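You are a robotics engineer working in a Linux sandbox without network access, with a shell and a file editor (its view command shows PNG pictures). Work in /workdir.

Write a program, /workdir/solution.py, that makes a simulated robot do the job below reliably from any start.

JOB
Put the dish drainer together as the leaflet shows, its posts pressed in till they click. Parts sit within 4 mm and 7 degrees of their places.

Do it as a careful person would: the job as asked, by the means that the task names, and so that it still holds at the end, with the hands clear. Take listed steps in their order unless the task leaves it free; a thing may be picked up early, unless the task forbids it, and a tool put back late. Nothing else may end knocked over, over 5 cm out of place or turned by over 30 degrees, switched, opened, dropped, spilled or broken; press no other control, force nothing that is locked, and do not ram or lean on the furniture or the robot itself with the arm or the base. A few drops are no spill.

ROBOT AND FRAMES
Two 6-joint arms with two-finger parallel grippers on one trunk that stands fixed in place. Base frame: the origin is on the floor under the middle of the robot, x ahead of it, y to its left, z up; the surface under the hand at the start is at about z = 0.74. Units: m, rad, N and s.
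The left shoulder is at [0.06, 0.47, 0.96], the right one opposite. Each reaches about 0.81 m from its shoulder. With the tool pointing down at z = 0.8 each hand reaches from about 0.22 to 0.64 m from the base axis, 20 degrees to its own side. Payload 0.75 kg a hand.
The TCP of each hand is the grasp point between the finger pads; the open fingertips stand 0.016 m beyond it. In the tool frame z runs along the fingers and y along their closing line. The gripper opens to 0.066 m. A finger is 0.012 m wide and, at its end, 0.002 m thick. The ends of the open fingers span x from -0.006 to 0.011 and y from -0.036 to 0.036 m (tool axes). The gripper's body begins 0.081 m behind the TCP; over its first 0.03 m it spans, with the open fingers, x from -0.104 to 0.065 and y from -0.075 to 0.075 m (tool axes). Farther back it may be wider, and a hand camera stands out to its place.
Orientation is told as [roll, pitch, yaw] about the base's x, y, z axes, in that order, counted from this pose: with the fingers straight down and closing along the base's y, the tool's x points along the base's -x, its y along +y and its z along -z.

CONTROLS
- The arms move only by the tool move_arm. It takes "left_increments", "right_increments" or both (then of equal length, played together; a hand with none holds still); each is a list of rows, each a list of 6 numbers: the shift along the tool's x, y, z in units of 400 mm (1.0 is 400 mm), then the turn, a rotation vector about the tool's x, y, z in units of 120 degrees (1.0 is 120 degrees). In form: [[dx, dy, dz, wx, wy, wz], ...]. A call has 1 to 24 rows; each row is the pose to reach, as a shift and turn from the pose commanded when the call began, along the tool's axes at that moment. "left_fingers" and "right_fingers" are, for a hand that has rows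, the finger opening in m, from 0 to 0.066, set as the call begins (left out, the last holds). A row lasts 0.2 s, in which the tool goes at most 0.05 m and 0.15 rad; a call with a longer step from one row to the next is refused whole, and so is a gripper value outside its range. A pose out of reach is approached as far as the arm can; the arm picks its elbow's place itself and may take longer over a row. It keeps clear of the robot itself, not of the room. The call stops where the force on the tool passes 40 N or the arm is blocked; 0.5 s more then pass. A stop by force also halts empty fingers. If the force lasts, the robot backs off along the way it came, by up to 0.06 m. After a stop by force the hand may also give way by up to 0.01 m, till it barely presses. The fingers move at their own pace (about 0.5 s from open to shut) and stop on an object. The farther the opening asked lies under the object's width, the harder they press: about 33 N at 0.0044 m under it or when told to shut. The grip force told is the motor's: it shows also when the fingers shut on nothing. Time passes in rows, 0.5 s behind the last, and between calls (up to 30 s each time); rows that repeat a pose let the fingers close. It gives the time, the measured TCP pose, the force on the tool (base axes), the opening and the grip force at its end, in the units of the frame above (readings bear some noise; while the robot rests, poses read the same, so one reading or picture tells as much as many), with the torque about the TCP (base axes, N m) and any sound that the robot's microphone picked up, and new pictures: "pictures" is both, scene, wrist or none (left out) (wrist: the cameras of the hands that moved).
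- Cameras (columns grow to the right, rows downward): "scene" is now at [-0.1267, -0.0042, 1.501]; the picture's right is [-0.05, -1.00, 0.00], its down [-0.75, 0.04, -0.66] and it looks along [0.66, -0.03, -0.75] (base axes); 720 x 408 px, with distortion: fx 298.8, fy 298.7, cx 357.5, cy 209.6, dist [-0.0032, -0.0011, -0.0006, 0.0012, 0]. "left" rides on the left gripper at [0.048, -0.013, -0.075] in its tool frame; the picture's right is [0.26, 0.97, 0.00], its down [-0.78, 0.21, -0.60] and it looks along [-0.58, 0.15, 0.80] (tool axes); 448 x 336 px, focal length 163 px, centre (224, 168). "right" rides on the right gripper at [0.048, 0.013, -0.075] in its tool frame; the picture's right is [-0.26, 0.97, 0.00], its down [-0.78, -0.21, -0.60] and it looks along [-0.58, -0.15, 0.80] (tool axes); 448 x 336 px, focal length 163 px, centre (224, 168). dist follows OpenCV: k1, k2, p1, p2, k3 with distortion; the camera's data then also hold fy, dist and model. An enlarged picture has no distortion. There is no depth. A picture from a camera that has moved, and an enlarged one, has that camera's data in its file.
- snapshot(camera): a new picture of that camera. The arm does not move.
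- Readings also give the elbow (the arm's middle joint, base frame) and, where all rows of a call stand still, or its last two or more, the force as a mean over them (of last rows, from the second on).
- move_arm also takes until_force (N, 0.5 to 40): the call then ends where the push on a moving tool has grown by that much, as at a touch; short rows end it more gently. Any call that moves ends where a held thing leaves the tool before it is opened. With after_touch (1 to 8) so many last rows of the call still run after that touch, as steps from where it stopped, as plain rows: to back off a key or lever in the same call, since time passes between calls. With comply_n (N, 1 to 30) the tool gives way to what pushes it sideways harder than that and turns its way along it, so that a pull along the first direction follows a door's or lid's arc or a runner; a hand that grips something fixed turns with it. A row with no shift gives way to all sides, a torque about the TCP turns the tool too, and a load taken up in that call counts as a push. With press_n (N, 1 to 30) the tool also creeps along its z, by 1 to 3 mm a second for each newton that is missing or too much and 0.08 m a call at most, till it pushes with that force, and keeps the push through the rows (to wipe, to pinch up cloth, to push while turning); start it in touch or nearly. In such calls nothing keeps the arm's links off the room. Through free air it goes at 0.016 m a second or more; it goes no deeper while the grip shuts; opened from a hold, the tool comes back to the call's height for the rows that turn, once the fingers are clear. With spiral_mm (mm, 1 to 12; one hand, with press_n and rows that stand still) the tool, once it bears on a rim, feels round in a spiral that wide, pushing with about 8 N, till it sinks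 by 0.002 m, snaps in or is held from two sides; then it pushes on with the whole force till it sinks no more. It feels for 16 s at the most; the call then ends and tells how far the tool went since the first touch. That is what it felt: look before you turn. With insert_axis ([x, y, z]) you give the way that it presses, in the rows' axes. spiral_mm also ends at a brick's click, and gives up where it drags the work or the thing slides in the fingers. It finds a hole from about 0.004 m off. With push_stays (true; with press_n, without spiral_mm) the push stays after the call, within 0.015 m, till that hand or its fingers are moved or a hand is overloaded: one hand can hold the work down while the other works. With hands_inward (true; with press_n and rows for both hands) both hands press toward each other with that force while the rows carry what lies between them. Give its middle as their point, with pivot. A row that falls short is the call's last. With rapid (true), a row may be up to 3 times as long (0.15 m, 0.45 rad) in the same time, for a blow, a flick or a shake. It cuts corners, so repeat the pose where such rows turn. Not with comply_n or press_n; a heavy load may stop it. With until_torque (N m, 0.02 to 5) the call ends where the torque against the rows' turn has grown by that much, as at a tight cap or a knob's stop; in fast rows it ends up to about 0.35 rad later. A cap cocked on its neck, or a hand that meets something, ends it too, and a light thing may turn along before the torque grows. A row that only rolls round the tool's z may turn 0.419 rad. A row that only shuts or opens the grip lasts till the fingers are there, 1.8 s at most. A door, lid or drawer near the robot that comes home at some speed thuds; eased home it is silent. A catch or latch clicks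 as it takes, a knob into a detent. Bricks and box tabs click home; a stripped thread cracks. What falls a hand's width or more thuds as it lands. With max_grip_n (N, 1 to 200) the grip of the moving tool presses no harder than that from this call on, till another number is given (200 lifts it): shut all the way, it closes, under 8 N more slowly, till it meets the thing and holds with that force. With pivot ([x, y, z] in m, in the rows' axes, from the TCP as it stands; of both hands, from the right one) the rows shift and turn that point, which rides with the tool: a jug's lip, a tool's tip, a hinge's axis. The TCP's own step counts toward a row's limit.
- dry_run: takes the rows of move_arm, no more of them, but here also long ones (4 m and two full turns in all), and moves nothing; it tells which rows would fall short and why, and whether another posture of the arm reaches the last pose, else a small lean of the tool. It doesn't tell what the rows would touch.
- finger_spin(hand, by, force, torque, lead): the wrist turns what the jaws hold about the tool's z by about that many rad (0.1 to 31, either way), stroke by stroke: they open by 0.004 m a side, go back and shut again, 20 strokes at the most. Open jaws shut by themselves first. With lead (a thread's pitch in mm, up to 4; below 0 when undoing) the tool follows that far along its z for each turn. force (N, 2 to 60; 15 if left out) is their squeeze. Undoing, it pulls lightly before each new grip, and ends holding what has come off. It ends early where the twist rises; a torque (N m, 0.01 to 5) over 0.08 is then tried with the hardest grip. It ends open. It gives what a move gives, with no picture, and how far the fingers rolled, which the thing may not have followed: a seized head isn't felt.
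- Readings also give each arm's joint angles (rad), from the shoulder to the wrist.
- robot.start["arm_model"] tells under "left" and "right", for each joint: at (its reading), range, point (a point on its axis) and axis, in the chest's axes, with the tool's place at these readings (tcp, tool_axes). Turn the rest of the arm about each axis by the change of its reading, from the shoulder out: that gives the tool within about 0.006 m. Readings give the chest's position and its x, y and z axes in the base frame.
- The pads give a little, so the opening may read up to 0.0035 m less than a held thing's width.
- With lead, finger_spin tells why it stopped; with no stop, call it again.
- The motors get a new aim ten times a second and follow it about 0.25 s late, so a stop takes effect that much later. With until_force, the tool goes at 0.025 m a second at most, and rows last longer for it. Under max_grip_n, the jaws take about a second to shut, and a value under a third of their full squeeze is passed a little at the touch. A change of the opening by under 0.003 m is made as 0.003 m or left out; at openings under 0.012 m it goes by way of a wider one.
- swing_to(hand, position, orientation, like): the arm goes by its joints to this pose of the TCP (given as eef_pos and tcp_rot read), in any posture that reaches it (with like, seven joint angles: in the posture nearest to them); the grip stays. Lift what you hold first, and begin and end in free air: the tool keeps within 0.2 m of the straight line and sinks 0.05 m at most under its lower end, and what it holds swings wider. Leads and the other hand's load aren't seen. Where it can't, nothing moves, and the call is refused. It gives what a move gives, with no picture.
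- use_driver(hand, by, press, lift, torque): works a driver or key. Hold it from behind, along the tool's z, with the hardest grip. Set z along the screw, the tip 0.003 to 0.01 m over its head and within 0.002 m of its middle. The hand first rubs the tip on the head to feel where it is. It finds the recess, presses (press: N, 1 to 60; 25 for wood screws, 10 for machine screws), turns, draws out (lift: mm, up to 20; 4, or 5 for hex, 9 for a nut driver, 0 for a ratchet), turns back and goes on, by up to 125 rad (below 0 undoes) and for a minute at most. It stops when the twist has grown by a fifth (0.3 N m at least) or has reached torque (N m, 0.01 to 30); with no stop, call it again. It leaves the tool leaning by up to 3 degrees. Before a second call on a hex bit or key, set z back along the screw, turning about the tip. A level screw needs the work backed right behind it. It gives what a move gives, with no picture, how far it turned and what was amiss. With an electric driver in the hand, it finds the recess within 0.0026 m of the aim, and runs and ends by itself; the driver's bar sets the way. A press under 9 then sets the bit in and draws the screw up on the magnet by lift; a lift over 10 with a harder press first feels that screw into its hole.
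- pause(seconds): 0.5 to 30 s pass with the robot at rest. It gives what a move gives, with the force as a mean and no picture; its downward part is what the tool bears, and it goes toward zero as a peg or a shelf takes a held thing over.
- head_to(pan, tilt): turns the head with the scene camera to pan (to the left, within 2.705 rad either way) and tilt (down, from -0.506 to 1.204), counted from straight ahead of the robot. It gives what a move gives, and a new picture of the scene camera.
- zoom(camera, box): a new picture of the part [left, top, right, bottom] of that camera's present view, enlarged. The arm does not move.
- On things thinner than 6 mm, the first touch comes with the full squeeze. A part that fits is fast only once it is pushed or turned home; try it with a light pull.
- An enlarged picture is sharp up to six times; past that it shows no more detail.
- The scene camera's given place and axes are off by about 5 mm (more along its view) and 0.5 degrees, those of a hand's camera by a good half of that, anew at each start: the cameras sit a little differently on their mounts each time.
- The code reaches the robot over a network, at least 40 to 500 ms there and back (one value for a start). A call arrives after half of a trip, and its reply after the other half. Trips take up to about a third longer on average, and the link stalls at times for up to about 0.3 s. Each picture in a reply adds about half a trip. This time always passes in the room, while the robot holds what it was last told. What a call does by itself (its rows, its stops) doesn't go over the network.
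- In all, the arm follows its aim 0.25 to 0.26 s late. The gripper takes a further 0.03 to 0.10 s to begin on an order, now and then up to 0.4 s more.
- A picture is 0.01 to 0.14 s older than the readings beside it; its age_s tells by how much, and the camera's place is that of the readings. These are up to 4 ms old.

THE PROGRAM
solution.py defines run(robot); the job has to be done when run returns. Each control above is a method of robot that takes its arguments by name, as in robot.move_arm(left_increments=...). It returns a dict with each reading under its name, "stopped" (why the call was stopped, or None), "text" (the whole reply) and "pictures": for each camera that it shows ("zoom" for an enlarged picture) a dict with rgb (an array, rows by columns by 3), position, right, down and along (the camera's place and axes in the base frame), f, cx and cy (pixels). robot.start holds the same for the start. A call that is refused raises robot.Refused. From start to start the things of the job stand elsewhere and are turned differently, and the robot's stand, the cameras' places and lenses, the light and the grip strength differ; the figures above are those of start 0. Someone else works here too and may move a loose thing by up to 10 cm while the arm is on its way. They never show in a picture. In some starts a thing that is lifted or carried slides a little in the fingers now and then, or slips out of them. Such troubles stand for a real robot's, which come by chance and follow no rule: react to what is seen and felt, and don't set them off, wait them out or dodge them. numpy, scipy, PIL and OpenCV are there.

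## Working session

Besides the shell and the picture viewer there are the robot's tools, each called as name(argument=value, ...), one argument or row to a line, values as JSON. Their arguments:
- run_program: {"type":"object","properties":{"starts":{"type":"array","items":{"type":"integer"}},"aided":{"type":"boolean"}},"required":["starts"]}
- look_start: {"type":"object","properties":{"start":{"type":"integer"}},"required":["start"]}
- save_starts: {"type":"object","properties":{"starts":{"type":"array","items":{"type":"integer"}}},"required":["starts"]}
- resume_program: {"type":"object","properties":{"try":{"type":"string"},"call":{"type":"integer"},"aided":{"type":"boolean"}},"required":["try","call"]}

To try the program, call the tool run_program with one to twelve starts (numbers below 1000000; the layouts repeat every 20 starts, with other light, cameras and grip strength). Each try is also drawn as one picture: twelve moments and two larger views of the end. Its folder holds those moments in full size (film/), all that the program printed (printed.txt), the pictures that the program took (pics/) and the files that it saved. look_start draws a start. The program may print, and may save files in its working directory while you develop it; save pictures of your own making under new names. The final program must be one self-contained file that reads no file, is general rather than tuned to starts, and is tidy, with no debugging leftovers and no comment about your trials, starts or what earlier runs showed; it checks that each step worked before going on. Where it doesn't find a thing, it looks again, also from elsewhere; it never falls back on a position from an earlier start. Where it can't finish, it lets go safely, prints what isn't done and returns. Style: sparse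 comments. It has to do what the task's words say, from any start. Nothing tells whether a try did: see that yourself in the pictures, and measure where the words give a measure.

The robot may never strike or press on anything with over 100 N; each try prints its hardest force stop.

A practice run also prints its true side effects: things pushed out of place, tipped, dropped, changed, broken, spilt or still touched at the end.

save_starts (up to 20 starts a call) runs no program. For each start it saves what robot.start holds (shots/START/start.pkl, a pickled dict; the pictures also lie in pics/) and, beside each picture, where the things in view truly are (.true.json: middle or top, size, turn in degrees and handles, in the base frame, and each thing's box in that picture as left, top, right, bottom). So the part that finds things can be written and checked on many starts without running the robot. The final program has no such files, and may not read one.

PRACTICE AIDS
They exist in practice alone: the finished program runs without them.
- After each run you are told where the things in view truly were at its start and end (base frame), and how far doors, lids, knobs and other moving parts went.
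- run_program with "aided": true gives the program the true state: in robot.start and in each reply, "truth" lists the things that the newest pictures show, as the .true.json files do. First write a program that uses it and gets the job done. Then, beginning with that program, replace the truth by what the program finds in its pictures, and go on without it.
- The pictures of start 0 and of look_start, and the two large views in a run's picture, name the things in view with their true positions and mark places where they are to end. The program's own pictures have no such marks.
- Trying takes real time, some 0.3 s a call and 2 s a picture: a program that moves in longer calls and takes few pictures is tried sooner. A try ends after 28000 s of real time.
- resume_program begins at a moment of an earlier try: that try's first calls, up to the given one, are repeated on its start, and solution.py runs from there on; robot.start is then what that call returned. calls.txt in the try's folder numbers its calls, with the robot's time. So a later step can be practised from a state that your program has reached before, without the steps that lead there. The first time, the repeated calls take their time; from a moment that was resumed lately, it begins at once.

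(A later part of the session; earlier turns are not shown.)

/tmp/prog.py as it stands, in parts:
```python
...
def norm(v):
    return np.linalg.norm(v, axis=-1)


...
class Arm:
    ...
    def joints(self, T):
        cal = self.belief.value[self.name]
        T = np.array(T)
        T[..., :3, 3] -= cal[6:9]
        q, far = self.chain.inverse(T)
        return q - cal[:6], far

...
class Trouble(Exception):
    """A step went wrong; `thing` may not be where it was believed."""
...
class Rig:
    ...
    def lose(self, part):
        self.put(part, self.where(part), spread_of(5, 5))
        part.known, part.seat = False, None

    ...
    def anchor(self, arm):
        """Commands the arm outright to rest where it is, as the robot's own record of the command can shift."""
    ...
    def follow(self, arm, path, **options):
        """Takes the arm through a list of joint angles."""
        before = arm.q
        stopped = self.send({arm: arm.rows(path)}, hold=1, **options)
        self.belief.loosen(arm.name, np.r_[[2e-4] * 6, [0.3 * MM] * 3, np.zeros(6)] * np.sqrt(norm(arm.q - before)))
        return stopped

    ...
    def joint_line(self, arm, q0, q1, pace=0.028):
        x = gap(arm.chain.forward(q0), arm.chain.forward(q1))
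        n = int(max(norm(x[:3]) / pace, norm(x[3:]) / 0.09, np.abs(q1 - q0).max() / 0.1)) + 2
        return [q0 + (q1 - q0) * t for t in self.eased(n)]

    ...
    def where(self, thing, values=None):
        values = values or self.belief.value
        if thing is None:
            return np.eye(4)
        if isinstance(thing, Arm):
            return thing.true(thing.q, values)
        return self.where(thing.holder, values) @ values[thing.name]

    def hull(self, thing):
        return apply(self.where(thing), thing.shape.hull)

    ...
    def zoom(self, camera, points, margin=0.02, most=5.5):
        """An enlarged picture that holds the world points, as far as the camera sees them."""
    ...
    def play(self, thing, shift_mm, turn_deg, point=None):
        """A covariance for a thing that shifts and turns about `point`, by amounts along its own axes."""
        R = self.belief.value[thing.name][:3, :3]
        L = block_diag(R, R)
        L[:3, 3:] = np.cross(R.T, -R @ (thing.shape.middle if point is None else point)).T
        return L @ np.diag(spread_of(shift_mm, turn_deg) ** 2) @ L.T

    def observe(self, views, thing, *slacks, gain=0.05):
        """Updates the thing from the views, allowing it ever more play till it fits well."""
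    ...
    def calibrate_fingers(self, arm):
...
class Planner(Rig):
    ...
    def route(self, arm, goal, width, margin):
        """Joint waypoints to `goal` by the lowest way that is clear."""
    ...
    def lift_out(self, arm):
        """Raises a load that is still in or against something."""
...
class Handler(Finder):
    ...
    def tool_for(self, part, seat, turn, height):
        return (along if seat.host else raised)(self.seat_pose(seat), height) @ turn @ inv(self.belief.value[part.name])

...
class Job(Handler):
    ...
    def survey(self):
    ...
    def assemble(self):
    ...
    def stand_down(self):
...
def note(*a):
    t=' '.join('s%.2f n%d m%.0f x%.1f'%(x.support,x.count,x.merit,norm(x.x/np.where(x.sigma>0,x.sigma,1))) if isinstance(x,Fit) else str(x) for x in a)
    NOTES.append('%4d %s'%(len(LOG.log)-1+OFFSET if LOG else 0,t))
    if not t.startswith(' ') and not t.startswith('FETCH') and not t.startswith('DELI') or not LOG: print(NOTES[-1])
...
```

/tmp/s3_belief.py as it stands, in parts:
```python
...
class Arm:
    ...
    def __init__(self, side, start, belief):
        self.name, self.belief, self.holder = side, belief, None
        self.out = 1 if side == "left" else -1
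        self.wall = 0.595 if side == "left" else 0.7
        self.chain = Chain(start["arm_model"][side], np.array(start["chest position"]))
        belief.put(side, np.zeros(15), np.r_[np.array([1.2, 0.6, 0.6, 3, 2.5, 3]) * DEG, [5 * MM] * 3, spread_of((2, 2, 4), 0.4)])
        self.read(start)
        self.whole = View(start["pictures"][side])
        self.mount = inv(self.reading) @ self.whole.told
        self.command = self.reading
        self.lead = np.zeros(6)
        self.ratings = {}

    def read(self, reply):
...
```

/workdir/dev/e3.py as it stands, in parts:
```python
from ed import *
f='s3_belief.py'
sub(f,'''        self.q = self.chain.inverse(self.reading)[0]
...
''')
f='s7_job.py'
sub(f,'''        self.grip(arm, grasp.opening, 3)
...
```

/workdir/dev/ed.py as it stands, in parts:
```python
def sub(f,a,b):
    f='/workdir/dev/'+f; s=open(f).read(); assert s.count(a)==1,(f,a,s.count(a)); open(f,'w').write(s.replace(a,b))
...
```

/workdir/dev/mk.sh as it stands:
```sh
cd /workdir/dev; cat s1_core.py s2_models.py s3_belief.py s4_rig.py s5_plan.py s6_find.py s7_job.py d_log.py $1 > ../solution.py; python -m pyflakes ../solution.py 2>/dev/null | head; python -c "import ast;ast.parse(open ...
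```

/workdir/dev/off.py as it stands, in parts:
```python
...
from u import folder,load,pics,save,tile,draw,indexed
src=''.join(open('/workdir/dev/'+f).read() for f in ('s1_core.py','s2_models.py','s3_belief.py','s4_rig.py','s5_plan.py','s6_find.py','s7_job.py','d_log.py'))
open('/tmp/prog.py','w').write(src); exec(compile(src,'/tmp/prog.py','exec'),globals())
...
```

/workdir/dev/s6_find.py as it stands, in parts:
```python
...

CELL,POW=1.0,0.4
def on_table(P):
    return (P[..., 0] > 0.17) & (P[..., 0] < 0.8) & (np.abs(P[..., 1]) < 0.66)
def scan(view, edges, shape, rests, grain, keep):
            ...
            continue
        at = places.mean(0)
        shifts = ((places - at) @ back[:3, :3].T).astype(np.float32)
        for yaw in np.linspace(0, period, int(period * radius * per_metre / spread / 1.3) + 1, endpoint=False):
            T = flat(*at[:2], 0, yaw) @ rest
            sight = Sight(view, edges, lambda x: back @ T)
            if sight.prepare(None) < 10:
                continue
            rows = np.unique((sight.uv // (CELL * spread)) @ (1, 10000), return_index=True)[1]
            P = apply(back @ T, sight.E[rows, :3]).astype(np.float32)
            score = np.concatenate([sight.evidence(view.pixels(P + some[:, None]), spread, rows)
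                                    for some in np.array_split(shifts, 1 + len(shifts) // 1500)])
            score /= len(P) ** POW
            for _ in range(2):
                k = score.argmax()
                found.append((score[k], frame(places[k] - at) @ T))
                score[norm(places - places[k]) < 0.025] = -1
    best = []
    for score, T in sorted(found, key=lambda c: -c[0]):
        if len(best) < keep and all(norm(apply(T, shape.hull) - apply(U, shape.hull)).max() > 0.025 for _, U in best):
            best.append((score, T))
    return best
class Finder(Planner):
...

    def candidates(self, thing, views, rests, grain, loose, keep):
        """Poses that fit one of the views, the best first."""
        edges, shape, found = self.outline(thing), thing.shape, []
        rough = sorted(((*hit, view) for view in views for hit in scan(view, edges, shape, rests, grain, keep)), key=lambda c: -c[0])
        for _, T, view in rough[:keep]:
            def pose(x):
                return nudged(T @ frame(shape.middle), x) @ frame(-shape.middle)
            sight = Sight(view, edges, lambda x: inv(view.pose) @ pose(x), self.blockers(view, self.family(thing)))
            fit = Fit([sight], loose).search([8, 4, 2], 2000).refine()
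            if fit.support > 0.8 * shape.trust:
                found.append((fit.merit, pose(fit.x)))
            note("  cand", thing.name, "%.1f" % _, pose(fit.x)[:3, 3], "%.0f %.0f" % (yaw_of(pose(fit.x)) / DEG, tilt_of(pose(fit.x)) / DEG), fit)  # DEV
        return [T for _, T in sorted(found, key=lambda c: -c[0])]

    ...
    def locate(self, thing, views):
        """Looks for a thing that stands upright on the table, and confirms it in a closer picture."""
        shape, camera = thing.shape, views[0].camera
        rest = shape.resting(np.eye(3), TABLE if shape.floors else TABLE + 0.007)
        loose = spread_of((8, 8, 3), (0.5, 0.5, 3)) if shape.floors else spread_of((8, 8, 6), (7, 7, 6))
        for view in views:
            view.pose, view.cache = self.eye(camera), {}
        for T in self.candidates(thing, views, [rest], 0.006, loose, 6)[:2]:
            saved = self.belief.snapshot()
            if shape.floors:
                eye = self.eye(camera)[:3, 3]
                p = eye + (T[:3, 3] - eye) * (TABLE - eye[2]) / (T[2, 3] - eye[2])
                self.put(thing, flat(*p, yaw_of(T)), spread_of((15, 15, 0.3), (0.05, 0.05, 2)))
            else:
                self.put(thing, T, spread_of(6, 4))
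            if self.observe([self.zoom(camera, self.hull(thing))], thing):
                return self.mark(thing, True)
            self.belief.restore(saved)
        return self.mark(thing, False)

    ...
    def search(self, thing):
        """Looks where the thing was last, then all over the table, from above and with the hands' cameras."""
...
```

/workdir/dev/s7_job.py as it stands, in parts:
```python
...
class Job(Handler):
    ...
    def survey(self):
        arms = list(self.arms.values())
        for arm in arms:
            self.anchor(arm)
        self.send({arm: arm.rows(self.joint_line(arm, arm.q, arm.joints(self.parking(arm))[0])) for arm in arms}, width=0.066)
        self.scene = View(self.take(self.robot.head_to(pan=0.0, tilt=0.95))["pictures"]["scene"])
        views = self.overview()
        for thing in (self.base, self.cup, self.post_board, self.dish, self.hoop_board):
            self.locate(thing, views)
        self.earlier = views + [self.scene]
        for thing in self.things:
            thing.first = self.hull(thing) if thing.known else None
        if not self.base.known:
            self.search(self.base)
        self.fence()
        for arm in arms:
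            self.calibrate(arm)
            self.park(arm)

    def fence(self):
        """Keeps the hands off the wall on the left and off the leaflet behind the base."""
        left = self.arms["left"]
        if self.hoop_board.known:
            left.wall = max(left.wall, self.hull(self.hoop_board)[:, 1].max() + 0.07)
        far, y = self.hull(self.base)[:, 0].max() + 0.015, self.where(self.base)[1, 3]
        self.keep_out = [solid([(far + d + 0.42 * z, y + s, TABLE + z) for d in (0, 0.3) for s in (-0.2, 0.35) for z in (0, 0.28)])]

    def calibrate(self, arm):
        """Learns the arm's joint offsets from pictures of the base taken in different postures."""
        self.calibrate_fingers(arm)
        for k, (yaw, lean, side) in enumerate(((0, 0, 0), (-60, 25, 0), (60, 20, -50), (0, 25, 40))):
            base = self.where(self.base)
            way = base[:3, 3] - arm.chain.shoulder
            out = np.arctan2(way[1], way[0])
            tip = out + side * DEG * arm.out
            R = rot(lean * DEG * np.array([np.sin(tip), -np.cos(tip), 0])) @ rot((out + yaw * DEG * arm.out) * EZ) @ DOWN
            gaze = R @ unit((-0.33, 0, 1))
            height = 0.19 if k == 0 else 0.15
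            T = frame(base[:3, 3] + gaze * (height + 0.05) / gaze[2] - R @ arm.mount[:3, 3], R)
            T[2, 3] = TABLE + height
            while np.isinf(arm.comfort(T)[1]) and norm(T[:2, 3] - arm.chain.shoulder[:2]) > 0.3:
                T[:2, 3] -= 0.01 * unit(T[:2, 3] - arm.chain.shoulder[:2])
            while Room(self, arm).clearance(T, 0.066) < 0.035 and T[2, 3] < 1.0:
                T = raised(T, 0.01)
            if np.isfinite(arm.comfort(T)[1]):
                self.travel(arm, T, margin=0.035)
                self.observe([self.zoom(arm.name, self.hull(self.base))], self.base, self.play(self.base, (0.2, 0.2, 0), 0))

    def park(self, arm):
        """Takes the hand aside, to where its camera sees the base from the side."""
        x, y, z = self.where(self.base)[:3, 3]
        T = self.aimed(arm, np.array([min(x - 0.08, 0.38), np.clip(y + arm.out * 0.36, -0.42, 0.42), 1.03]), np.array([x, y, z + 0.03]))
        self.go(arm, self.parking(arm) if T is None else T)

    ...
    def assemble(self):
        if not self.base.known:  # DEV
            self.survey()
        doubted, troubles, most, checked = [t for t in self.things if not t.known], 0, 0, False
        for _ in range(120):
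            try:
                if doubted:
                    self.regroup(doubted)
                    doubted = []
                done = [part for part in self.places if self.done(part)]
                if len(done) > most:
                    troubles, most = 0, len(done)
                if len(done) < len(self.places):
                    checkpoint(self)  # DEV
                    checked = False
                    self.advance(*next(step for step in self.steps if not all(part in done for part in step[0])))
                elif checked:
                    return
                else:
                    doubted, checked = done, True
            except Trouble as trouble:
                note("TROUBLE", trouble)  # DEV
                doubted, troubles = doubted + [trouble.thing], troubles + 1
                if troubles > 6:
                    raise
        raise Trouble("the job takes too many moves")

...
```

View /workdir/pics/v.png

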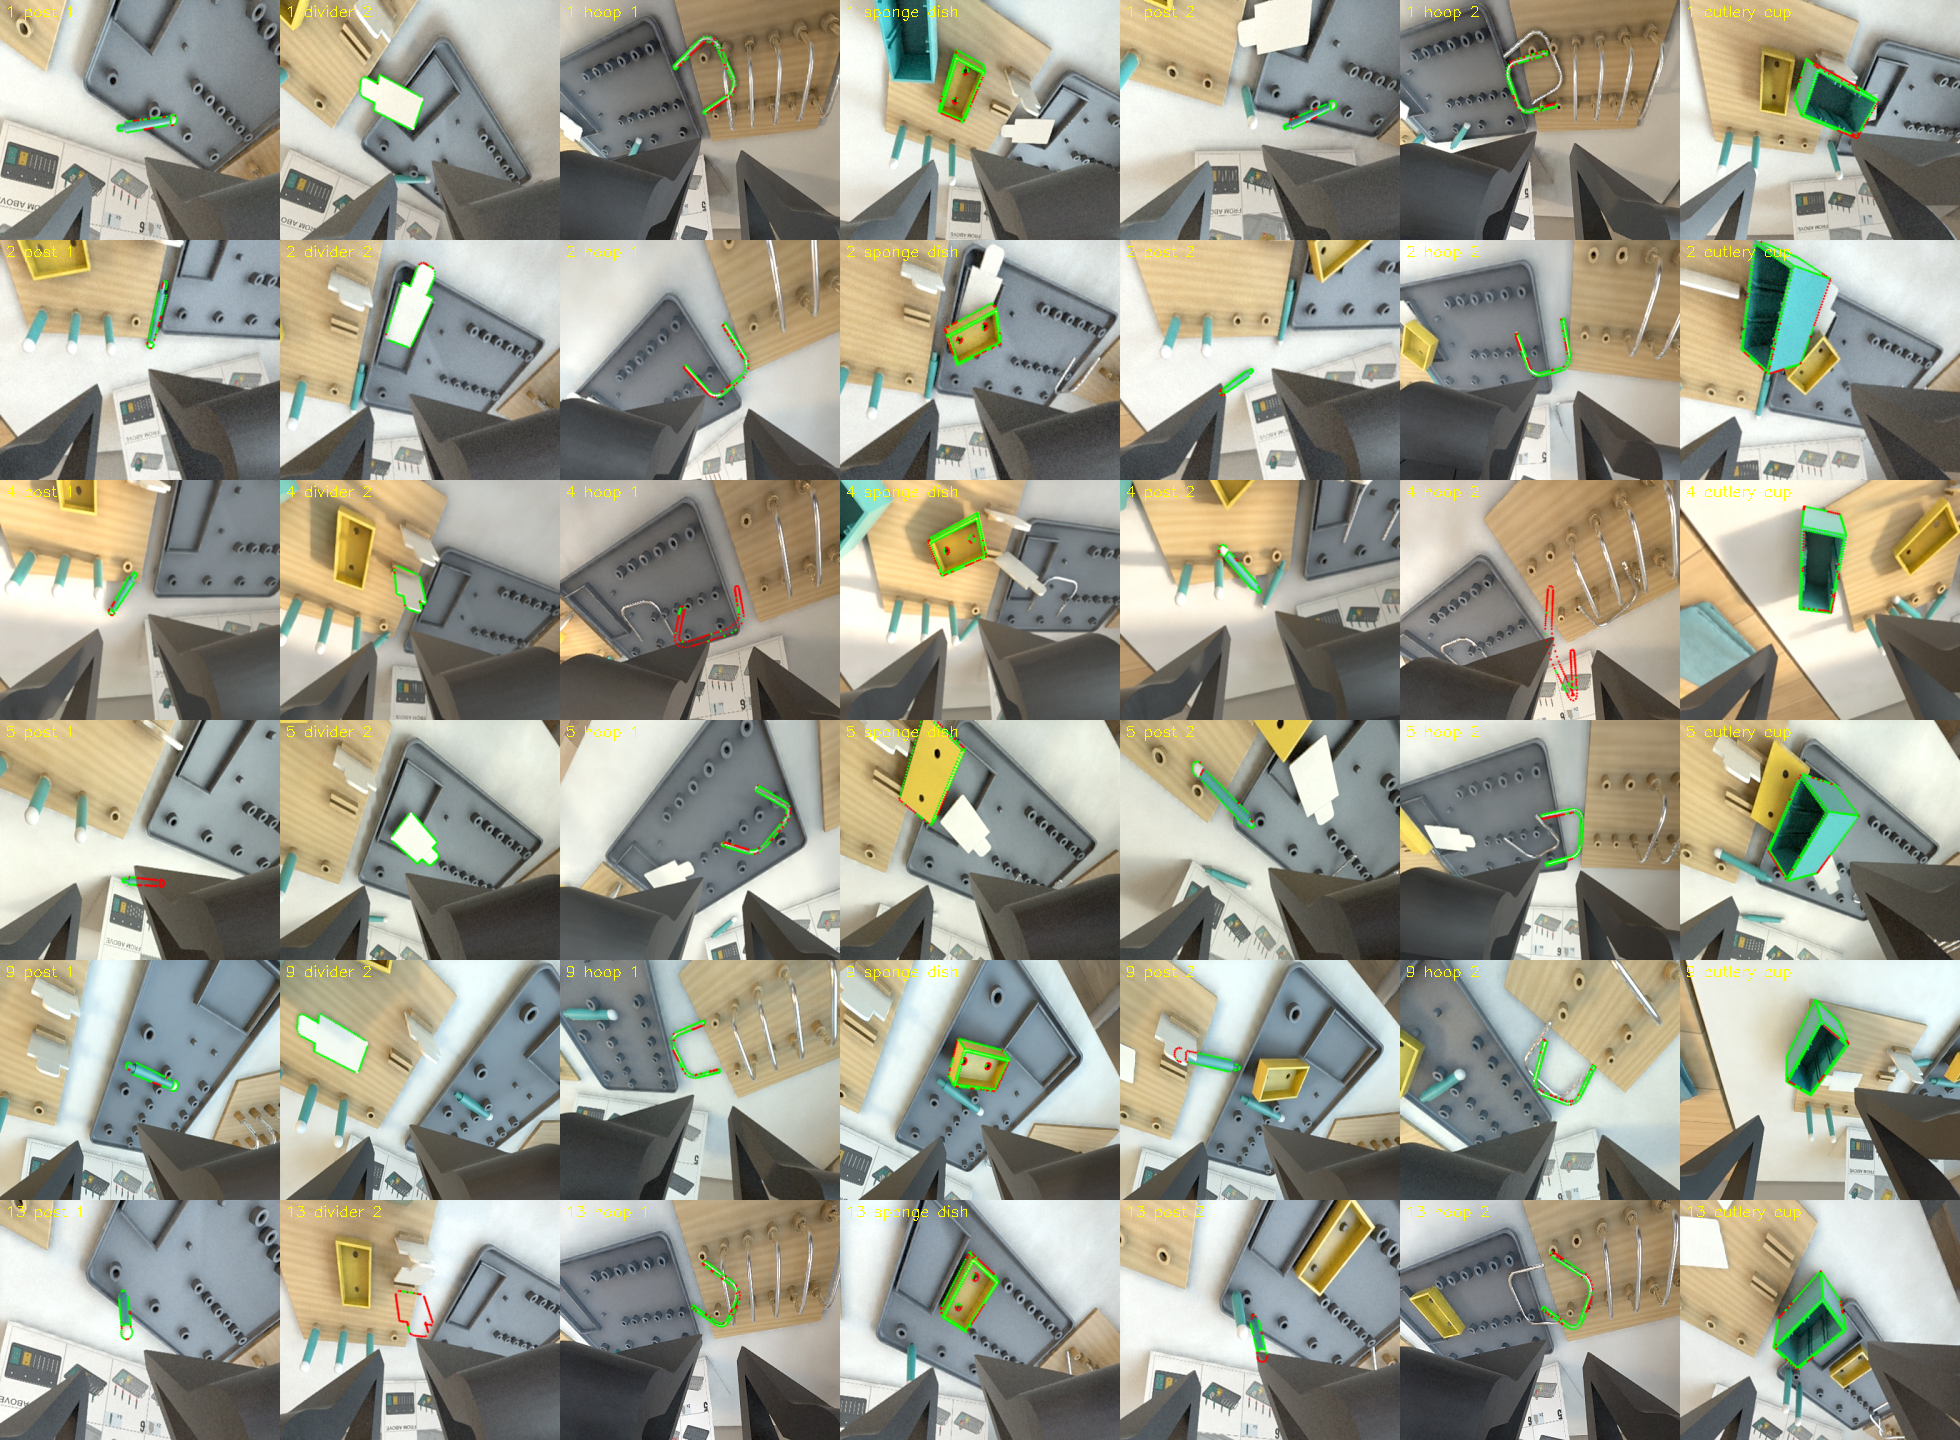

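```bash
cd /workdir/runs; for d in 03[0-4]_*; do [ -f $d/notes.txt ] && echo -n "$d " && (grep -E "^ *[0-9]+ +(see base \['(left|right)'\]|fingers)" $d/notes.txt | head -10 | sed -E "s/.* (s[01]\.[0-9]+) n([0-9]+).*/\1:\2/; s/s0//" | tr '\n' ' '; echo); done
```

```text
030_start44 .91:66 .90:509 .84:450 .94:482 .87:456 .94:66 .85:493 .81:457 .94:469 .89:431 
030_start55 .91:65 .88:518 .78:419 .90:476 .87:446 .74:66 .79:416 .76:483 .86:442 .86:410 
030_start67 .95:66 .92:473 .83:517 .86:478 .89:424 .77:65 .72:490 .75:480 .76:513 .80:460 
030_start70 .89:66 .87:527 .78:454 .93:475 .87:473 .85:66 .82:361 .80:481 .93:450 .87:405 
030_start71 .99:66 .95:472 .85:453 .95:488 .86:447 .89:66 .95:474 .87:471 .93:479 .90:431 
030_start77 .93:66 .91:484 .86:441 .93:483 .86:450 .93:66 .90:492 .78:465 .92:477 .89:417 
030_start78 .88:66 .92:498 .85:440 .90:476 .90:461 .70:62 .86:459 .72:483 .87:490 .81:414 
030_start79 .93:66 .86:517 .78:453 .89:486 .82:463 .83:66 .80:477 .67:460 .87:478 .81:444 
031_start84 .91:66 .90:507 .83:447 .95:482 .86:457 .86:66 .86:478 .84:461 .92:443 .86:426 
031_start87 .98:66 .93:453 .74:512 .85:455 .81:431 .66:66 .77:494 .82:490 .87:546 .82:479 
031_start90 .88:66 .88:508 .80:444 .91:475 .89:471 .88:66 .78:396 .78:463 .87:445 .84:424 
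031_start99 .89:66 .85:499 .75:437 .86:479 .81:453 .84:66 .81:455 .79:455 .87:460 .83:423 
032_start1 .88:66 .94:489 .88:436 .95:477 .89:443 .87:66 .93:485 .80:471 .91:484 .88:434 
032_start13 .89:66 .91:481 .90:438 .94:471 .89:456 .92:66 .90:490 .75:477 .92:471 .86:435 
032_start2 .86:66 .91:481 .83:422 .89:473 .85:441 .88:66 .87:525 .76:477 .91:485 .83:441 
032_start4 .92:66 .91:515 .88:458 .94:470 .87:464 .87:66 .82:485 .73:455 .89:460 .83:433 
032_start5 .95:66 .89:466 .80:449 .90:468 .86:464 .88:66 .75:410 .79:474 .88:474 .81:428 
032_start9 .95:66 .96:525 .91:494 .96:473 .91:516 .80:66 .94:505 .87:501 .90:420 .88:540 
033_start101 .89:66 .90:479 .86:421 .92:465 .88:441 .89:66 .90:483 .79:464 .92:471 .85:431 
033_start102 .86:66 .89:474 .82:439 .88:485 .81:445 .90:66 .91:518 .85:478 .92:464 .91:441 
033_start103 .95:66 .94:454 .85:437 .92:471 .84:440 .98:66 .91:517 .83:481 .88:475 .84:439 
033_start106 .84:66 .93:462 .83:457 .90:466 .90:468 .99:66 .87:479 .76:489 .85:514 .79:424 
033_start108 .93:66 .94:455 .87:420 .93:458 .86:442 .97:66 .90:493 .79:459 .89:462 .84:426 
033_start112 .87:66 .91:486 .80:457 .93:466 .85:464 .80:66 .87:512 .72:480 .93:495 .88:447 
033_start116 .93:66 .92:453 .79:438 .91:470 .86:451 .99:66 .82:458 .80:483 .92:496 .81:431 
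033_start120 .93:66 .88:518 .84:430 .87:471 .85:467 .97:66 .71:394 .78:480 .94:461 .84:440 
034_start106 .87:66 .91:459 .82:457 .91:471 .91:466 .99:66 .87:480 .75:488 .86:512 .80:425 
034_start124 .88:515 .87:66 .95:503 .88:448 .93:483 .93:461 .71:65 .84:449 .79:448 .89:445 
034_start127 .92:66 .86:458 .75:508 .82:460 .79:432 .55:66 .81:501 .80:466 .86:521 .86:474 
034_start129 .91:66 .96:518 .94:493 .94:471 .92:510 .80:66 .92:548 .87:496 .88:421 .89:539 
034_start135 .90:466 .88:65 .85:535 .79:440 .88:474 .81:461 .69:66 .83:447 .83:465 .92:455 
034_start138 .87:66 .93:493 .86:445 .96:473 .88:467 .85:66 .93:480 .81:487 .94:502 .89:420 
034_start141 .44:84 .89:66 .09:379 .09:290 .00:0 .11:340 .82:66 .05:382 .06:401 .06:351 
034_start71 .99:66 .94:466 .81:453 .96:486 .87:450 .92:66 .95:476 .88:474 .92:478 .91:435 
```

```bash
cd /workdir/dev; python - <<'E'
from ed import *
sub('s6_find.py','CELL,POW=1.0,0.4\n','')
sub('s6_find.py','''            rows = np.unique((sight.uv // (CELL * spread)) @ (1, 10000), return_index=True)[1]
''','''            rows = np.unique(sight.uv // spread @ (1, 10000), return_index=True)[1]
''')
sub('s6_find.py','''                                    for some in np.array_split(shifts, 1 + len(shifts) // 1500)])
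            score /= len(P) ** POW
''','''                                    for some in np.array_split(shifts, 1 + len(shifts) // 1500)]) / len(P) ** 0.4
''')
sub('s6_find.py','''    def candidates(self, thing, views, rests, grain, loose, keep):
        """Poses that fit one of the views, the best first."""''','''    def candidates(self, thing, views, rests, grain, loose, keep, merit=0):
        """Poses that fit one of the views, the best first."""''')
sub('s6_find.py','if fit.support > 0.8 * shape.trust:','if fit.support > 0.8 * shape.trust and fit.merit > merit:')
sub('s6_find.py','self.candidates(thing, views, [rest], 0.006, loose, 6)[:2]','self.candidates(thing, views, [rest], 0.006, loose, 6, 90 if shape.floors else 30)[:2]')
sub('s7_job.py','''        if not self.base.known:
            self.search(self.base)
        self.fence()
        for arm in arms:
            self.calibrate(arm)
            self.park(arm)
''','')
sub('s7_job.py','''        self.calibrate_fingers(arm)
        for k, (yaw''','''        fingers = False
        for k, (yaw''')
sub('s7_job.py','''            base = self.where(self.base)
            way = base''','''            fingers = fingers or self.calibrate_fingers(arm)
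            base = self.where(self.base)
            way = base''')
sub('s7_job.py','''                self.observe([self.zoom(arm.name, self.hull(self.base))], self.base, self.play(self.base, (0.2, 0.2, 0), 0))
''','''                if not self.observe([self.zoom(arm.name, self.hull(self.base))], self.base, self.play(self.base, (0.2, 0.2, 0), 0)):
                    raise Trouble("the base has been moved", self.base)
        arm.calibrated = True
        self.park(arm)
''')
sub('s3_belief.py','''        self.ratings = {}
''','''        self.ratings, self.calibrated = {}, False
''')
sub('s7_job.py','''                    doubted = []
                done =''','''                    doubted = []
                if not self.keep_out:
                    self.fence()
                for arm in self.arms.values():
                    if not arm.calibrated:
                        self.calibrate(arm)
                done =''')
sub('s7_job.py','''        left = self.arms["left"]
        if self.hoop_board.known:
            left.wall = max(left.wall, self.hull(self.hoop_board)[:, 1].max() + 0.07)
''','''        left = self.arms["left"]
        left.wall = max(left.wall, self.hull(self.hoop_board)[:, 1].max() + 0.07)
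''')
E
grep -h "cand" ../runs/034_*/notes.txt | awk '$1<12' | python -c "
import sys,re,collections
d=collections.defaultdict(list)
for l in sys.stdin:
    m=re.search(r'cand (.*?) [0-9.]+ \[.* s([0-9.]+) n(\d+) m(-?\d+)',l)
    if float(m.group(2))>0.62: d[m.group(1)].append(int(m.group(4)))
for k,v in d.items(): print(k,sorted(v))
"
```

```text
base [177, 177, 200, 200, 221, 222, 223, 233]
cutlery cup [86, 87, 87, 88, 98, 101, 102, 102, 106, 106, 108, 108, 119, 120, 125]
post board [171, 171, 173, 175, 178, 178, 178, 183, 183, 189, 191, 192, 192, 193, 193, 193, 194, 201, 201, 206, 208, 209, 219, 219, 222, 225, 227, 228, 233, 234, 235, 235]
sponge dish [34, 35, 35, 37, 44, 45, 46, 49, 53, 58, 58, 58, 59, 60, 62, 63, 63, 65, 65, 66, 72, 76, 79]
hoop board [195, 196, 196, 196, 200, 201, 201, 203, 230, 232, 232, 233, 274, 276, 276, 277, 278, 280, 300, 301, 302, 313, 316, 316, 324, 325, 325, 328, 328, 330, 338, 338, 338]
```

```bash
cd /workdir/dev; sed -i 's/90 if shape.floors else 30/90 if shape.floors else 25/' s6_find.py; cat > x7.py <<'E'
ORDER=[2,1,4,3,0]
def drop(job, part, stop, turn, rng):
    arm=part.holder
    T=job.tool_for(part,stop,turn,stop.depth+0.018)
    job.lift_out(arm)
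    stops=job.route(arm,arm.joints(T)[0],arm.width,0.022)
    path=[q for q0,q1 in zip(stops,stops[1:]) if q0 is not q1 for q in job.joint_line(arm,q0,q1)]
    k=int(rng.uniform(0.1,0.8)*len(path))
    job.follow(arm,path[:k]); at=job.hull(part).mean(0); job.lose(part)
    job.follow(arm,path[k:k+2],width=min(part.grasp.width+0.02,0.066)); job.anchor(arm)
    note('DROP',part.name,at,'%d/%d'%(k,len(path)))
    raise Trouble('dropped',part)
def main(job):
    if not RESUME:
        job.rng=np.random.default_rng(int(1e4*abs(job.robot.start['right_eef_pos'][0]+job.robot.start['left_eef_pos'][1])))
        job.survey(); job.all=list(job.steps); job.order=list(ORDER); job.pending=None
    insert=Job.insert
    def wrapped(self,part,seat,turn,click):
        if self.pending is part:
            self.pending=None; drop(self,part,seat,turn,self.rng)
        insert(self,part,seat,turn,click)
    Job.insert=wrapped
    first=bool(RESUME)
    while job.order:
        if not first:
            parts,seats=job.all[job.order[0]]
            part=min(parts,key=lambda p:norm(job.where(p)[:3,3]-job.where(job.base)[:3,3]))
            seat=seats[job.rng.integers(len(seats))]
            job.steps=[([part],[seat])]; job.places={part:[seat]}; job.pending=part
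        first=False
        try: job.assemble(); note('OK',job.steps[0][0][0].name)
        except Trouble as e:
            note('FAILED',job.steps[0][0][0].name,e); job.stand_down()
            lost=[t for t in job.things if not t.known]
            if job.order[0]==2: job.order=[k for k in job.order if k!=3]
            job.things=[t for t in job.things if t.known]
        job.order.pop(0)
E
sh mk.sh x7.py
```

```text
(no output)
```

run_program(
  starts=[1,2,4,13],
  aided=true,
)

```text
start 1: the program ran to its end; ended at 1124 s after 559 calls; force stops 0; side effects: none; picture: runs/035_start1/film.png
truly, at the start (base frame, m): drainer base middle [0.423, 0.022, 0.753], turned -88.0 degrees; plate hoop middle [0.42, 0.427, 0.794], turned -92.0 degrees; plate hoop middle [0.419, 0.391, 0.794], turned -92.0 degrees; plate hoop middle [0.418, 0.355, 0.794], turned -92.0 degrees; plate hoop middle [0.416, 0.319, 0.794], turned -92.0 degrees; plate hoop middle [0.415, 0.284, 0.794], turned -92.0 degrees; plate hoop middle [0.414, 0.248, 0.794], turned -92.0 degrees; teal cutlery cup middle [0.347, -0.397, 0.79], turned 109.0 degrees; cup divider middle [0.413, -0.219, 0.8], turned -91.0 degrees; cup divider middle [0.361, -0.218, 0.8], turned -91.0 degrees; yellow sponge dish middle [0.412, -0.304, 0.763], turned -91.0 degrees; teal glass post middle [0.518, -0.223, 0.807], turned -91.0 degrees; teal glass post middle [0.518, -0.279, 0.807], turned -91.0 degrees; teal glass post middle [0.517, -0.335, 0.807], turned -91.0 degrees; teal glass post middle [0.516, -0.391, 0.807], turned -91.0 degrees; hoop board middle [0.417, 0.337, 0.758], turned -92.0 degrees
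truly, at the end (base frame, m): drainer base middle [0.423, 0.022, 0.753], turned -88.0 degrees; plate hoop middle [0.421, 0.427, 0.794], turned -92.0 degrees; plate hoop middle [0.419, 0.391, 0.794], turned -92.0 degrees; plate hoop middle [0.418, 0.355, 0.794], turned -92.0 degrees; plate hoop middle [0.417, 0.319, 0.794], turned -92.0 degrees; plate hoop middle [0.415, 0.283, 0.794], turned -92.0 degrees; plate hoop middle [0.387, 0.134, 0.792], turned 92.0 degrees; teal cutlery cup middle [0.396, -0.103, 0.788], turned 92.0 degrees; cup divider middle [0.414, -0.253, 0.8], turned -87.0 degrees; cup divider middle [0.359, -0.218, 0.8], turned -91.0 degrees; yellow sponge dish middle [0.393, -0.035, 0.761], turned -87.0 degrees; teal glass post middle [0.634, -0.175, 0.748], turned 10.0 degrees; teal glass post middle [0.518, -0.279, 0.807], turned -91.0 degrees; teal glass post middle [0.517, -0.335, 0.807], turned -91.0 degrees; teal glass post middle [0.516, -0.391, 0.807], turned -91.0 degrees; hoop board middle [0.417, 0.337, 0.758], turned -92.0 degrees
  52 DROP cutlery cup [ 0.41 -0.23  0.92] 12/22
  52 TROUBLE dropped
  62 FOUND cutlery cup [ 390.38 -117.69  800.55] tilt 0 False
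 107 PLACED cutlery cup [ 0.89 -0.72  0.19]
 115 OK cutlery cup
 130 DROP sponge dish [ 0.4  -0.04  0.88] 17/22
 130 TROUBLE dropped
 141 OK sponge dish
 169 DROP post 1 [ 0.52 -0.22  0.88] 3/22
 169 TROUBLE dropped
 184 FOUND post 1 [ 638.14 -169.99  747.68] tilt 92 False
 185 TROUBLE no hand can bring the post 1 to its place
 190 TROUBLE no hand can bring the post 1 to its place
 195 TROUBLE no hand can bring the post 1 to its place
 200 TROUBLE no hand can bring the post 1 to its place
 205 TROUBLE no hand can bring the post 1 to its place
 210 TROUBLE no hand can bring the post 1 to its place
 210 FAILED post 1 no hand can bring the post 1 to its place
 214 TROUBLE the divider 2 is not where it was
 324 FOUND divider 2 [680.29 638.77 738.34] tilt 86 False
 326 TROUBLE no hand can bring the divider 2 to its place
 332 TROUBLE no hand can bring the divider 2 to its place
 338 TROUBLE no hand can bring the divider 2 to its place
 344 TROUBLE no hand can bring the divider 2 to its place
 350 TROUBLE no hand can bring the divider 2 to its place
 356 TROUBLE no hand can bring the divider 2 to its place
 356 FAILED divider 2 no hand can bring the divider 2 to its place
 385 DROP hoop 1 [0.41 0.24 0.88] 3/10
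 385 TROUBLE dropped
 404 FOUND hoop 1 [422.99 165.52 757.41] tilt 108 False
 445 PLACED hoop 1 [ 1.42 -0.32  0.39]
 492 PLACED hoop 1 [ 0.31 -0.25  0.32]
 551 PLACED hoop 1 [0.69 0.19 0.28]
 559 OK hoop 1
 559 cpu 279 calls 560

start 2: the program ran to its end; ended at 1241 s after 511 calls; force stops 0; side effects: none; picture: runs/035_start2/film.png
truly, at the start (base frame, m): drainer base middle [0.414, -0.002, 0.753], turned -91.0 degrees; plate hoop middle [0.384, 0.428, 0.794], turned -98.0 degrees; plate hoop middle [0.379, 0.392, 0.794], turned -98.0 degrees; plate hoop middle [0.373, 0.356, 0.794], turned -98.0 degrees; plate hoop middle [0.368, 0.321, 0.794], turned -98.0 degrees; plate hoop middle [0.363, 0.285, 0.794], turned -98.0 degrees; plate hoop middle [0.358, 0.25, 0.794], turned -98.0 degrees; teal cutlery cup middle [0.271, -0.286, 0.786], turned -176.0 degrees; cup divider middle [0.395, -0.22, 0.8], turned -91.0 degrees; cup divider middle [0.343, -0.219, 0.8], turned -91.0 degrees; yellow sponge dish middle [0.418, -0.352, 0.763], turned -169.0 degrees; teal glass post middle [0.5, -0.225, 0.807], turned -91.0 degrees; teal glass post middle [0.498, -0.281, 0.807], turned -91.0 degrees; teal glass post middle [0.497, -0.337, 0.807], turned -91.0 degrees; teal glass post middle [0.496, -0.393, 0.807], turned -91.0 degrees; post board middle [0.413, -0.308, 0.754], turned -91.0 degrees
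truly, at the end (base frame, m): drainer base middle [0.414, -0.002, 0.753], turned -91.0 degrees; plate hoop middle [0.385, 0.426, 0.794], turned -98.0 degrees; plate hoop middle [0.38, 0.391, 0.794], turned -98.0 degrees; plate hoop middle [0.374, 0.355, 0.794], turned -98.0 degrees; plate hoop middle [0.369, 0.32, 0.794], turned -98.0 degrees; plate hoop middle [0.364, 0.284, 0.794], turned -98.0 degrees; plate hoop middle [0.382, 0.051, 0.792], turned 89.0 degrees; teal cutlery cup middle [0.228, -0.277, 0.768], turned -14.0 degrees; cup divider middle [0.393, -0.22, 0.8], turned -91.0 degrees; cup divider middle [0.341, -0.219, 0.8], turned -91.0 degrees; yellow sponge dish middle [0.382, -0.057, 0.761], turned 89.0 degrees; teal glass post middle [0.445, -0.038, 0.756], turned -172.0 degrees; teal glass post middle [0.497, -0.281, 0.807], turned -91.0 degrees; teal glass post middle [0.496, -0.337, 0.807], turned -91.0 degrees; teal glass post middle [0.495, -0.393, 0.807], turned -91.0 degrees; hoop board middle [0.372, 0.337, 0.758], turned -98.0 degrees
  49 DROP cutlery cup [ 0.27 -0.29  0.9 ] 5/29
  49 TROUBLE dropped
  91 TROUBLE the cutlery cup was not found
 136 TROUBLE the cutlery cup was not found
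 145 FOUND cutlery cup [ 226.52 -277.11  766.2 ] tilt 89 False
 148 TROUBLE no hand can bring the cutlery cup to its place
 155 TROUBLE no hand can bring the cutlery cup to its place
 162 TROUBLE no hand can bring the cutlery cup to its place
 169 TROUBLE no hand can bring the cutlery cup to its place
 169 FAILED cutlery cup no hand can bring the cutlery cup to its place
 187 DROP sponge dish [ 0.39 -0.1   0.9 ] 38/52
 187 TROUBLE dropped
 199 FOUND sponge dish [387.23 -97.23 777.22] tilt 1 False
 241 PLACED sponge dish [0.55 0.63 0.35]
 249 OK sponge dish
 276 DROP post 1 [ 0.5  -0.1   0.85] 7/12
 276 TROUBLE dropped
 287 FOUND post 1 [441.66 -37.84 759.16] tilt 91 False
 308 TROUBLE the hand did not get hold of the post 1
 316 TROUBLE no hand can bring the post 1 to its place
 322 TROUBLE no hand can bring the post 1 to its place
 328 TROUBLE no hand can bring the post 1 to its place
 334 TROUBLE no hand can bring the post 1 to its place
 340 TROUBLE no hand can bring the post 1 to its place
 340 FAILED post 1 no hand can bring the post 1 to its place
 369 DROP hoop 1 [0.36 0.24 0.93] 14/44
 369 TROUBLE dropped
 380 FOUND hoop 1 [410.11 242.24 749.63] tilt 90 False
 435 PLACED hoop 1 [ 0.3  -0.17  0.57]
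 496 TROUBLE the hoop 1 is not seen in its place
 511 OK hoop 1
 511 cpu 767 calls 512

start 4: the program ran to its end; ended at 1372 s after 562 calls; force stops 0; side effects: none; picture: runs/035_start4/film.png
truly, at the start (base frame, m): drainer base middle [0.49, 0.016, 0.753], turned -88.0 degrees; plate hoop middle [0.446, 0.423, 0.794], turned -84.0 degrees; plate hoop middle [0.45, 0.388, 0.794], turned -84.0 degrees; plate hoop middle [0.453, 0.352, 0.794], turned -84.0 degrees; plate hoop middle [0.457, 0.316, 0.794], turned -84.0 degrees; plate hoop middle [0.461, 0.28, 0.794], turned -84.0 degrees; plate hoop middle [0.464, 0.244, 0.794], turned -84.0 degrees; teal cutlery cup middle [0.407, -0.425, 0.788], turned -140.0 degrees; cup divider middle [0.44, -0.205, 0.8], turned -92.0 degrees; cup divider middle [0.388, -0.203, 0.8], turned -92.0 degrees; yellow sponge dish middle [0.438, -0.29, 0.763], turned -92.0 degrees; teal glass post middle [0.545, -0.211, 0.807], turned -92.0 degrees; teal glass post middle [0.543, -0.267, 0.807], turned -92.0 degrees; teal glass post middle [0.542, -0.323, 0.807], turned -92.0 degrees; teal glass post middle [0.54, -0.379, 0.807], turned -92.0 degrees; hoop board middle [0.455, 0.334, 0.758], turned -84.0 degrees
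truly, at the end (base frame, m): drainer base middle [0.49, 0.016, 0.753], turned -88.0 degrees; plate hoop middle [0.446, 0.423, 0.794], turned -84.0 degrees; plate hoop middle [0.45, 0.388, 0.794], turned -84.0 degrees; plate hoop middle [0.453, 0.352, 0.794], turned -84.0 degrees; plate hoop middle [0.457, 0.317, 0.794], turned -84.0 degrees; plate hoop middle [0.461, 0.28, 0.794], turned -84.0 degrees; plate hoop middle [0.523, 0.326, 0.797], turned 139.0 degrees; teal cutlery cup middle [0.345, -0.509, 0.768], turned 46.0 degrees; cup divider middle [0.44, -0.205, 0.8], turned -92.0 degrees; cup divider middle [0.388, -0.204, 0.8], turned -92.0 degrees; yellow sponge dish middle [0.461, -0.04, 0.761], turned -88.0 degrees; teal glass post middle [0.573, -0.154, 0.748], turned 92.0 degrees; teal glass post middle [0.543, -0.267, 0.807], turned -92.0 degrees; teal glass post middle [0.541, -0.323, 0.807], turned -92.0 degrees; teal glass post middle [0.54, -0.379, 0.807], turned -92.0 degrees; hoop board middle [0.455, 0.334, 0.758], turned -84.0 degrees
  48 DROP cutlery cup [ 0.41 -0.43  0.94] 9/46
  48 TROUBLE dropped
  58 FOUND cutlery cup [ 353.05 -513.06  765.31] tilt 89 False
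  61 TROUBLE no hand can bring the cutlery cup to its place
  68 TROUBLE no hand can bring the cutlery cup to its place
  75 TROUBLE no hand can bring the cutlery cup to its place
  82 TROUBLE no hand can bring the cutlery cup to its place
  89 TROUBLE no hand can bring the cutlery cup to its place
  96 TROUBLE no hand can bring the cutlery cup to its place
  96 FAILED cutlery cup no hand can bring the cutlery cup to its place
 111 DROP sponge dish [ 0.45 -0.29  0.89] 5/24
 111 TROUBLE dropped
 122 FOUND sponge dish [ 448.   -291.57  760.5 ] tilt 0 False
 165 PLACED sponge dish [0.77 0.15 0.35]
 173 OK sponge dish
 204 DROP post 1 [ 0.57 -0.17  0.87] 24/61
 204 TROUBLE dropped
 215 FOUND post 1 [ 575.97 -155.98  748.69] tilt 91 False
 216 TROUBLE no hand can bring the post 1 to its place
 222 TROUBLE no hand can bring the post 1 to its place
 228 TROUBLE no hand can bring the post 1 to its place
 234 TROUBLE no hand can bring the post 1 to its place
 240 TROUBLE no hand can bring the post 1 to its place
 246 TROUBLE no hand can bring the post 1 to its place
 246 FAILED post 1 no hand can bring the post 1 to its place
 274 DROP hoop 1 [0.47 0.24 0.94] 10/45
 274 TROUBLE dropped
 320 TROUBLE the left hand was stopped on its way
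 365 TROUBLE the left hand was stopped on its way
 410 TROUBLE the left hand was stopped on its way
 459 TROUBLE the left hand was stopped on its way
 508 TROUBLE the left hand was stopped on its way
 561 TROUBLE the left hand was stopped on its way
 561 FAILED hoop 1 the left hand was stopped on its way
 562 cpu 898 calls 563

start 13: the program ran to its end; ended at 1400 s after 627 calls; force stops 0; side effects: none; picture: runs/035_start13/film.png
truly, at the start (base frame, m): drainer base middle [0.427, 0.022, 0.753], turned -93.0 degrees; plate hoop middle [0.41, 0.425, 0.794], turned -90.0 degrees; plate hoop middle [0.41, 0.389, 0.794], turned -90.0 degrees; plate hoop middle [0.41, 0.353, 0.794], turned -90.0 degrees; plate hoop middle [0.41, 0.317, 0.794], turned -90.0 degrees; plate hoop middle [0.41, 0.281, 0.794], turned -90.0 degrees; plate hoop middle [0.41, 0.245, 0.794], turned -90.0 degrees; teal cutlery cup middle [0.279, -0.328, 0.786], turned 7.0 degrees; cup divider middle [0.392, -0.25, 0.8], turned -83.0 degrees; cup divider middle [0.341, -0.257, 0.8], turned -83.0 degrees; yellow sponge dish middle [0.403, -0.335, 0.763], turned -83.0 degrees; teal glass post middle [0.497, -0.241, 0.807], turned -83.0 degrees; teal glass post middle [0.504, -0.296, 0.807], turned -83.0 degrees; teal glass post middle [0.51, -0.352, 0.807], turned -83.0 degrees; teal glass post middle [0.517, -0.407, 0.807], turned -83.0 degrees; post board middle [0.423, -0.335, 0.754], turned -83.0 degrees
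truly, at the end (base frame, m): drainer base middle [0.425, 0.022, 0.753], turned -94.0 degrees; plate hoop middle [0.411, 0.421, 0.794], turned -89.0 degrees; plate hoop middle [0.412, 0.385, 0.794], turned -89.0 degrees; plate hoop middle [0.412, 0.349, 0.794], turned -89.0 degrees; plate hoop middle [0.413, 0.313, 0.794], turned -89.0 degrees; plate hoop middle [0.414, 0.277, 0.794], turned -89.0 degrees; plate hoop middle [0.305, 0.501, 0.743], turned 8.0 degrees; teal cutlery cup middle [0.385, -0.1, 0.788], turned -94.0 degrees; cup divider middle [0.358, -0.2, 0.748], turned 13.0 degrees; cup divider middle [0.348, -0.283, 0.8], turned -83.0 degrees; yellow sponge dish middle [0.39, -0.031, 0.761], turned -94.0 degrees; teal glass post middle [0.496, -0.025, 0.806], turned 5.0 degrees; teal glass post middle [0.505, -0.296, 0.807], turned -83.0 degrees; teal glass post middle [0.511, -0.352, 0.807], turned -83.0 degrees; teal glass post middle [0.518, -0.408, 0.807], turned -83.0 degrees; hoop board middle [0.413, 0.331, 0.758], turned -89.0 degrees
  49 DROP cutlery cup [ 0.36 -0.18  0.93] 18/32
  49 TROUBLE dropped
  59 FOUND cutlery cup [ 355.79 -190.    782.89] tilt 11 False
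 115 PLACED cutlery cup [ 0.86 -0.09  0.8 ]
 126 OK cutlery cup
 130 TROUBLE the sponge dish is not where it was
 155 DROP sponge dish [ 0.41 -0.33  0.9 ] 6/24
 155 TROUBLE dropped
 165 FOUND sponge dish [ 414.28 -347.73  760.33] tilt 0 False
 207 PLACED sponge dish [ 0.46 -0.19  0.97]
 214 OK sponge dish
 244 DROP post 1 [ 0.51 -0.05  0.85] 9/13
 244 TROUBLE dropped
 327 TROUBLE the left hand was stopped on its way
 351 FOUND post 1 [ 514.69 -103.11  765.52] tilt 83 False
 402 PLACED post 1 [ 0.25 -0.37  0.39]
 408 OK post 1
 412 TROUBLE the divider 2 is not where it was
 440 FOUND divider 2 [ 365.29 -204.32  747.91] tilt 83 False
 441 TROUBLE no hand can bring the divider 2 to its place
 446 TROUBLE no hand can bring the divider 2 to its place
 451 TROUBLE no hand can bring the divider 2 to its place
 456 TROUBLE no hand can bring the divider 2 to its place
 461 TROUBLE no hand can bring the divider 2 to its place
 466 TROUBLE no hand can bring the divider 2 to its place
 466 FAILED divider 2 no hand can bring the divider 2 to its place
 493 DROP hoop 1 [0.42 0.21 0.93] 21/45
 493 TROUBLE dropped
 503 FOUND hoop 1 [487.99 193.45 758.46] tilt 83 False
 525 TROUBLE the hand did not get hold of the hoop 1
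 551 TROUBLE the hoop 1 cannot be brought to its place
 564 TROUBLE the hoop 1 cannot be brought to its place
 571 TROUBLE the hoop 1 cannot be brought to its place
 578 TROUBLE the hoop 1 cannot be brought to its place
 585 TROUBLE the hoop 1 cannot be brought to its place
 585 FAILED hoop 1 the hoop 1 cannot be brought to its place
 627 cpu 198 calls 628
```

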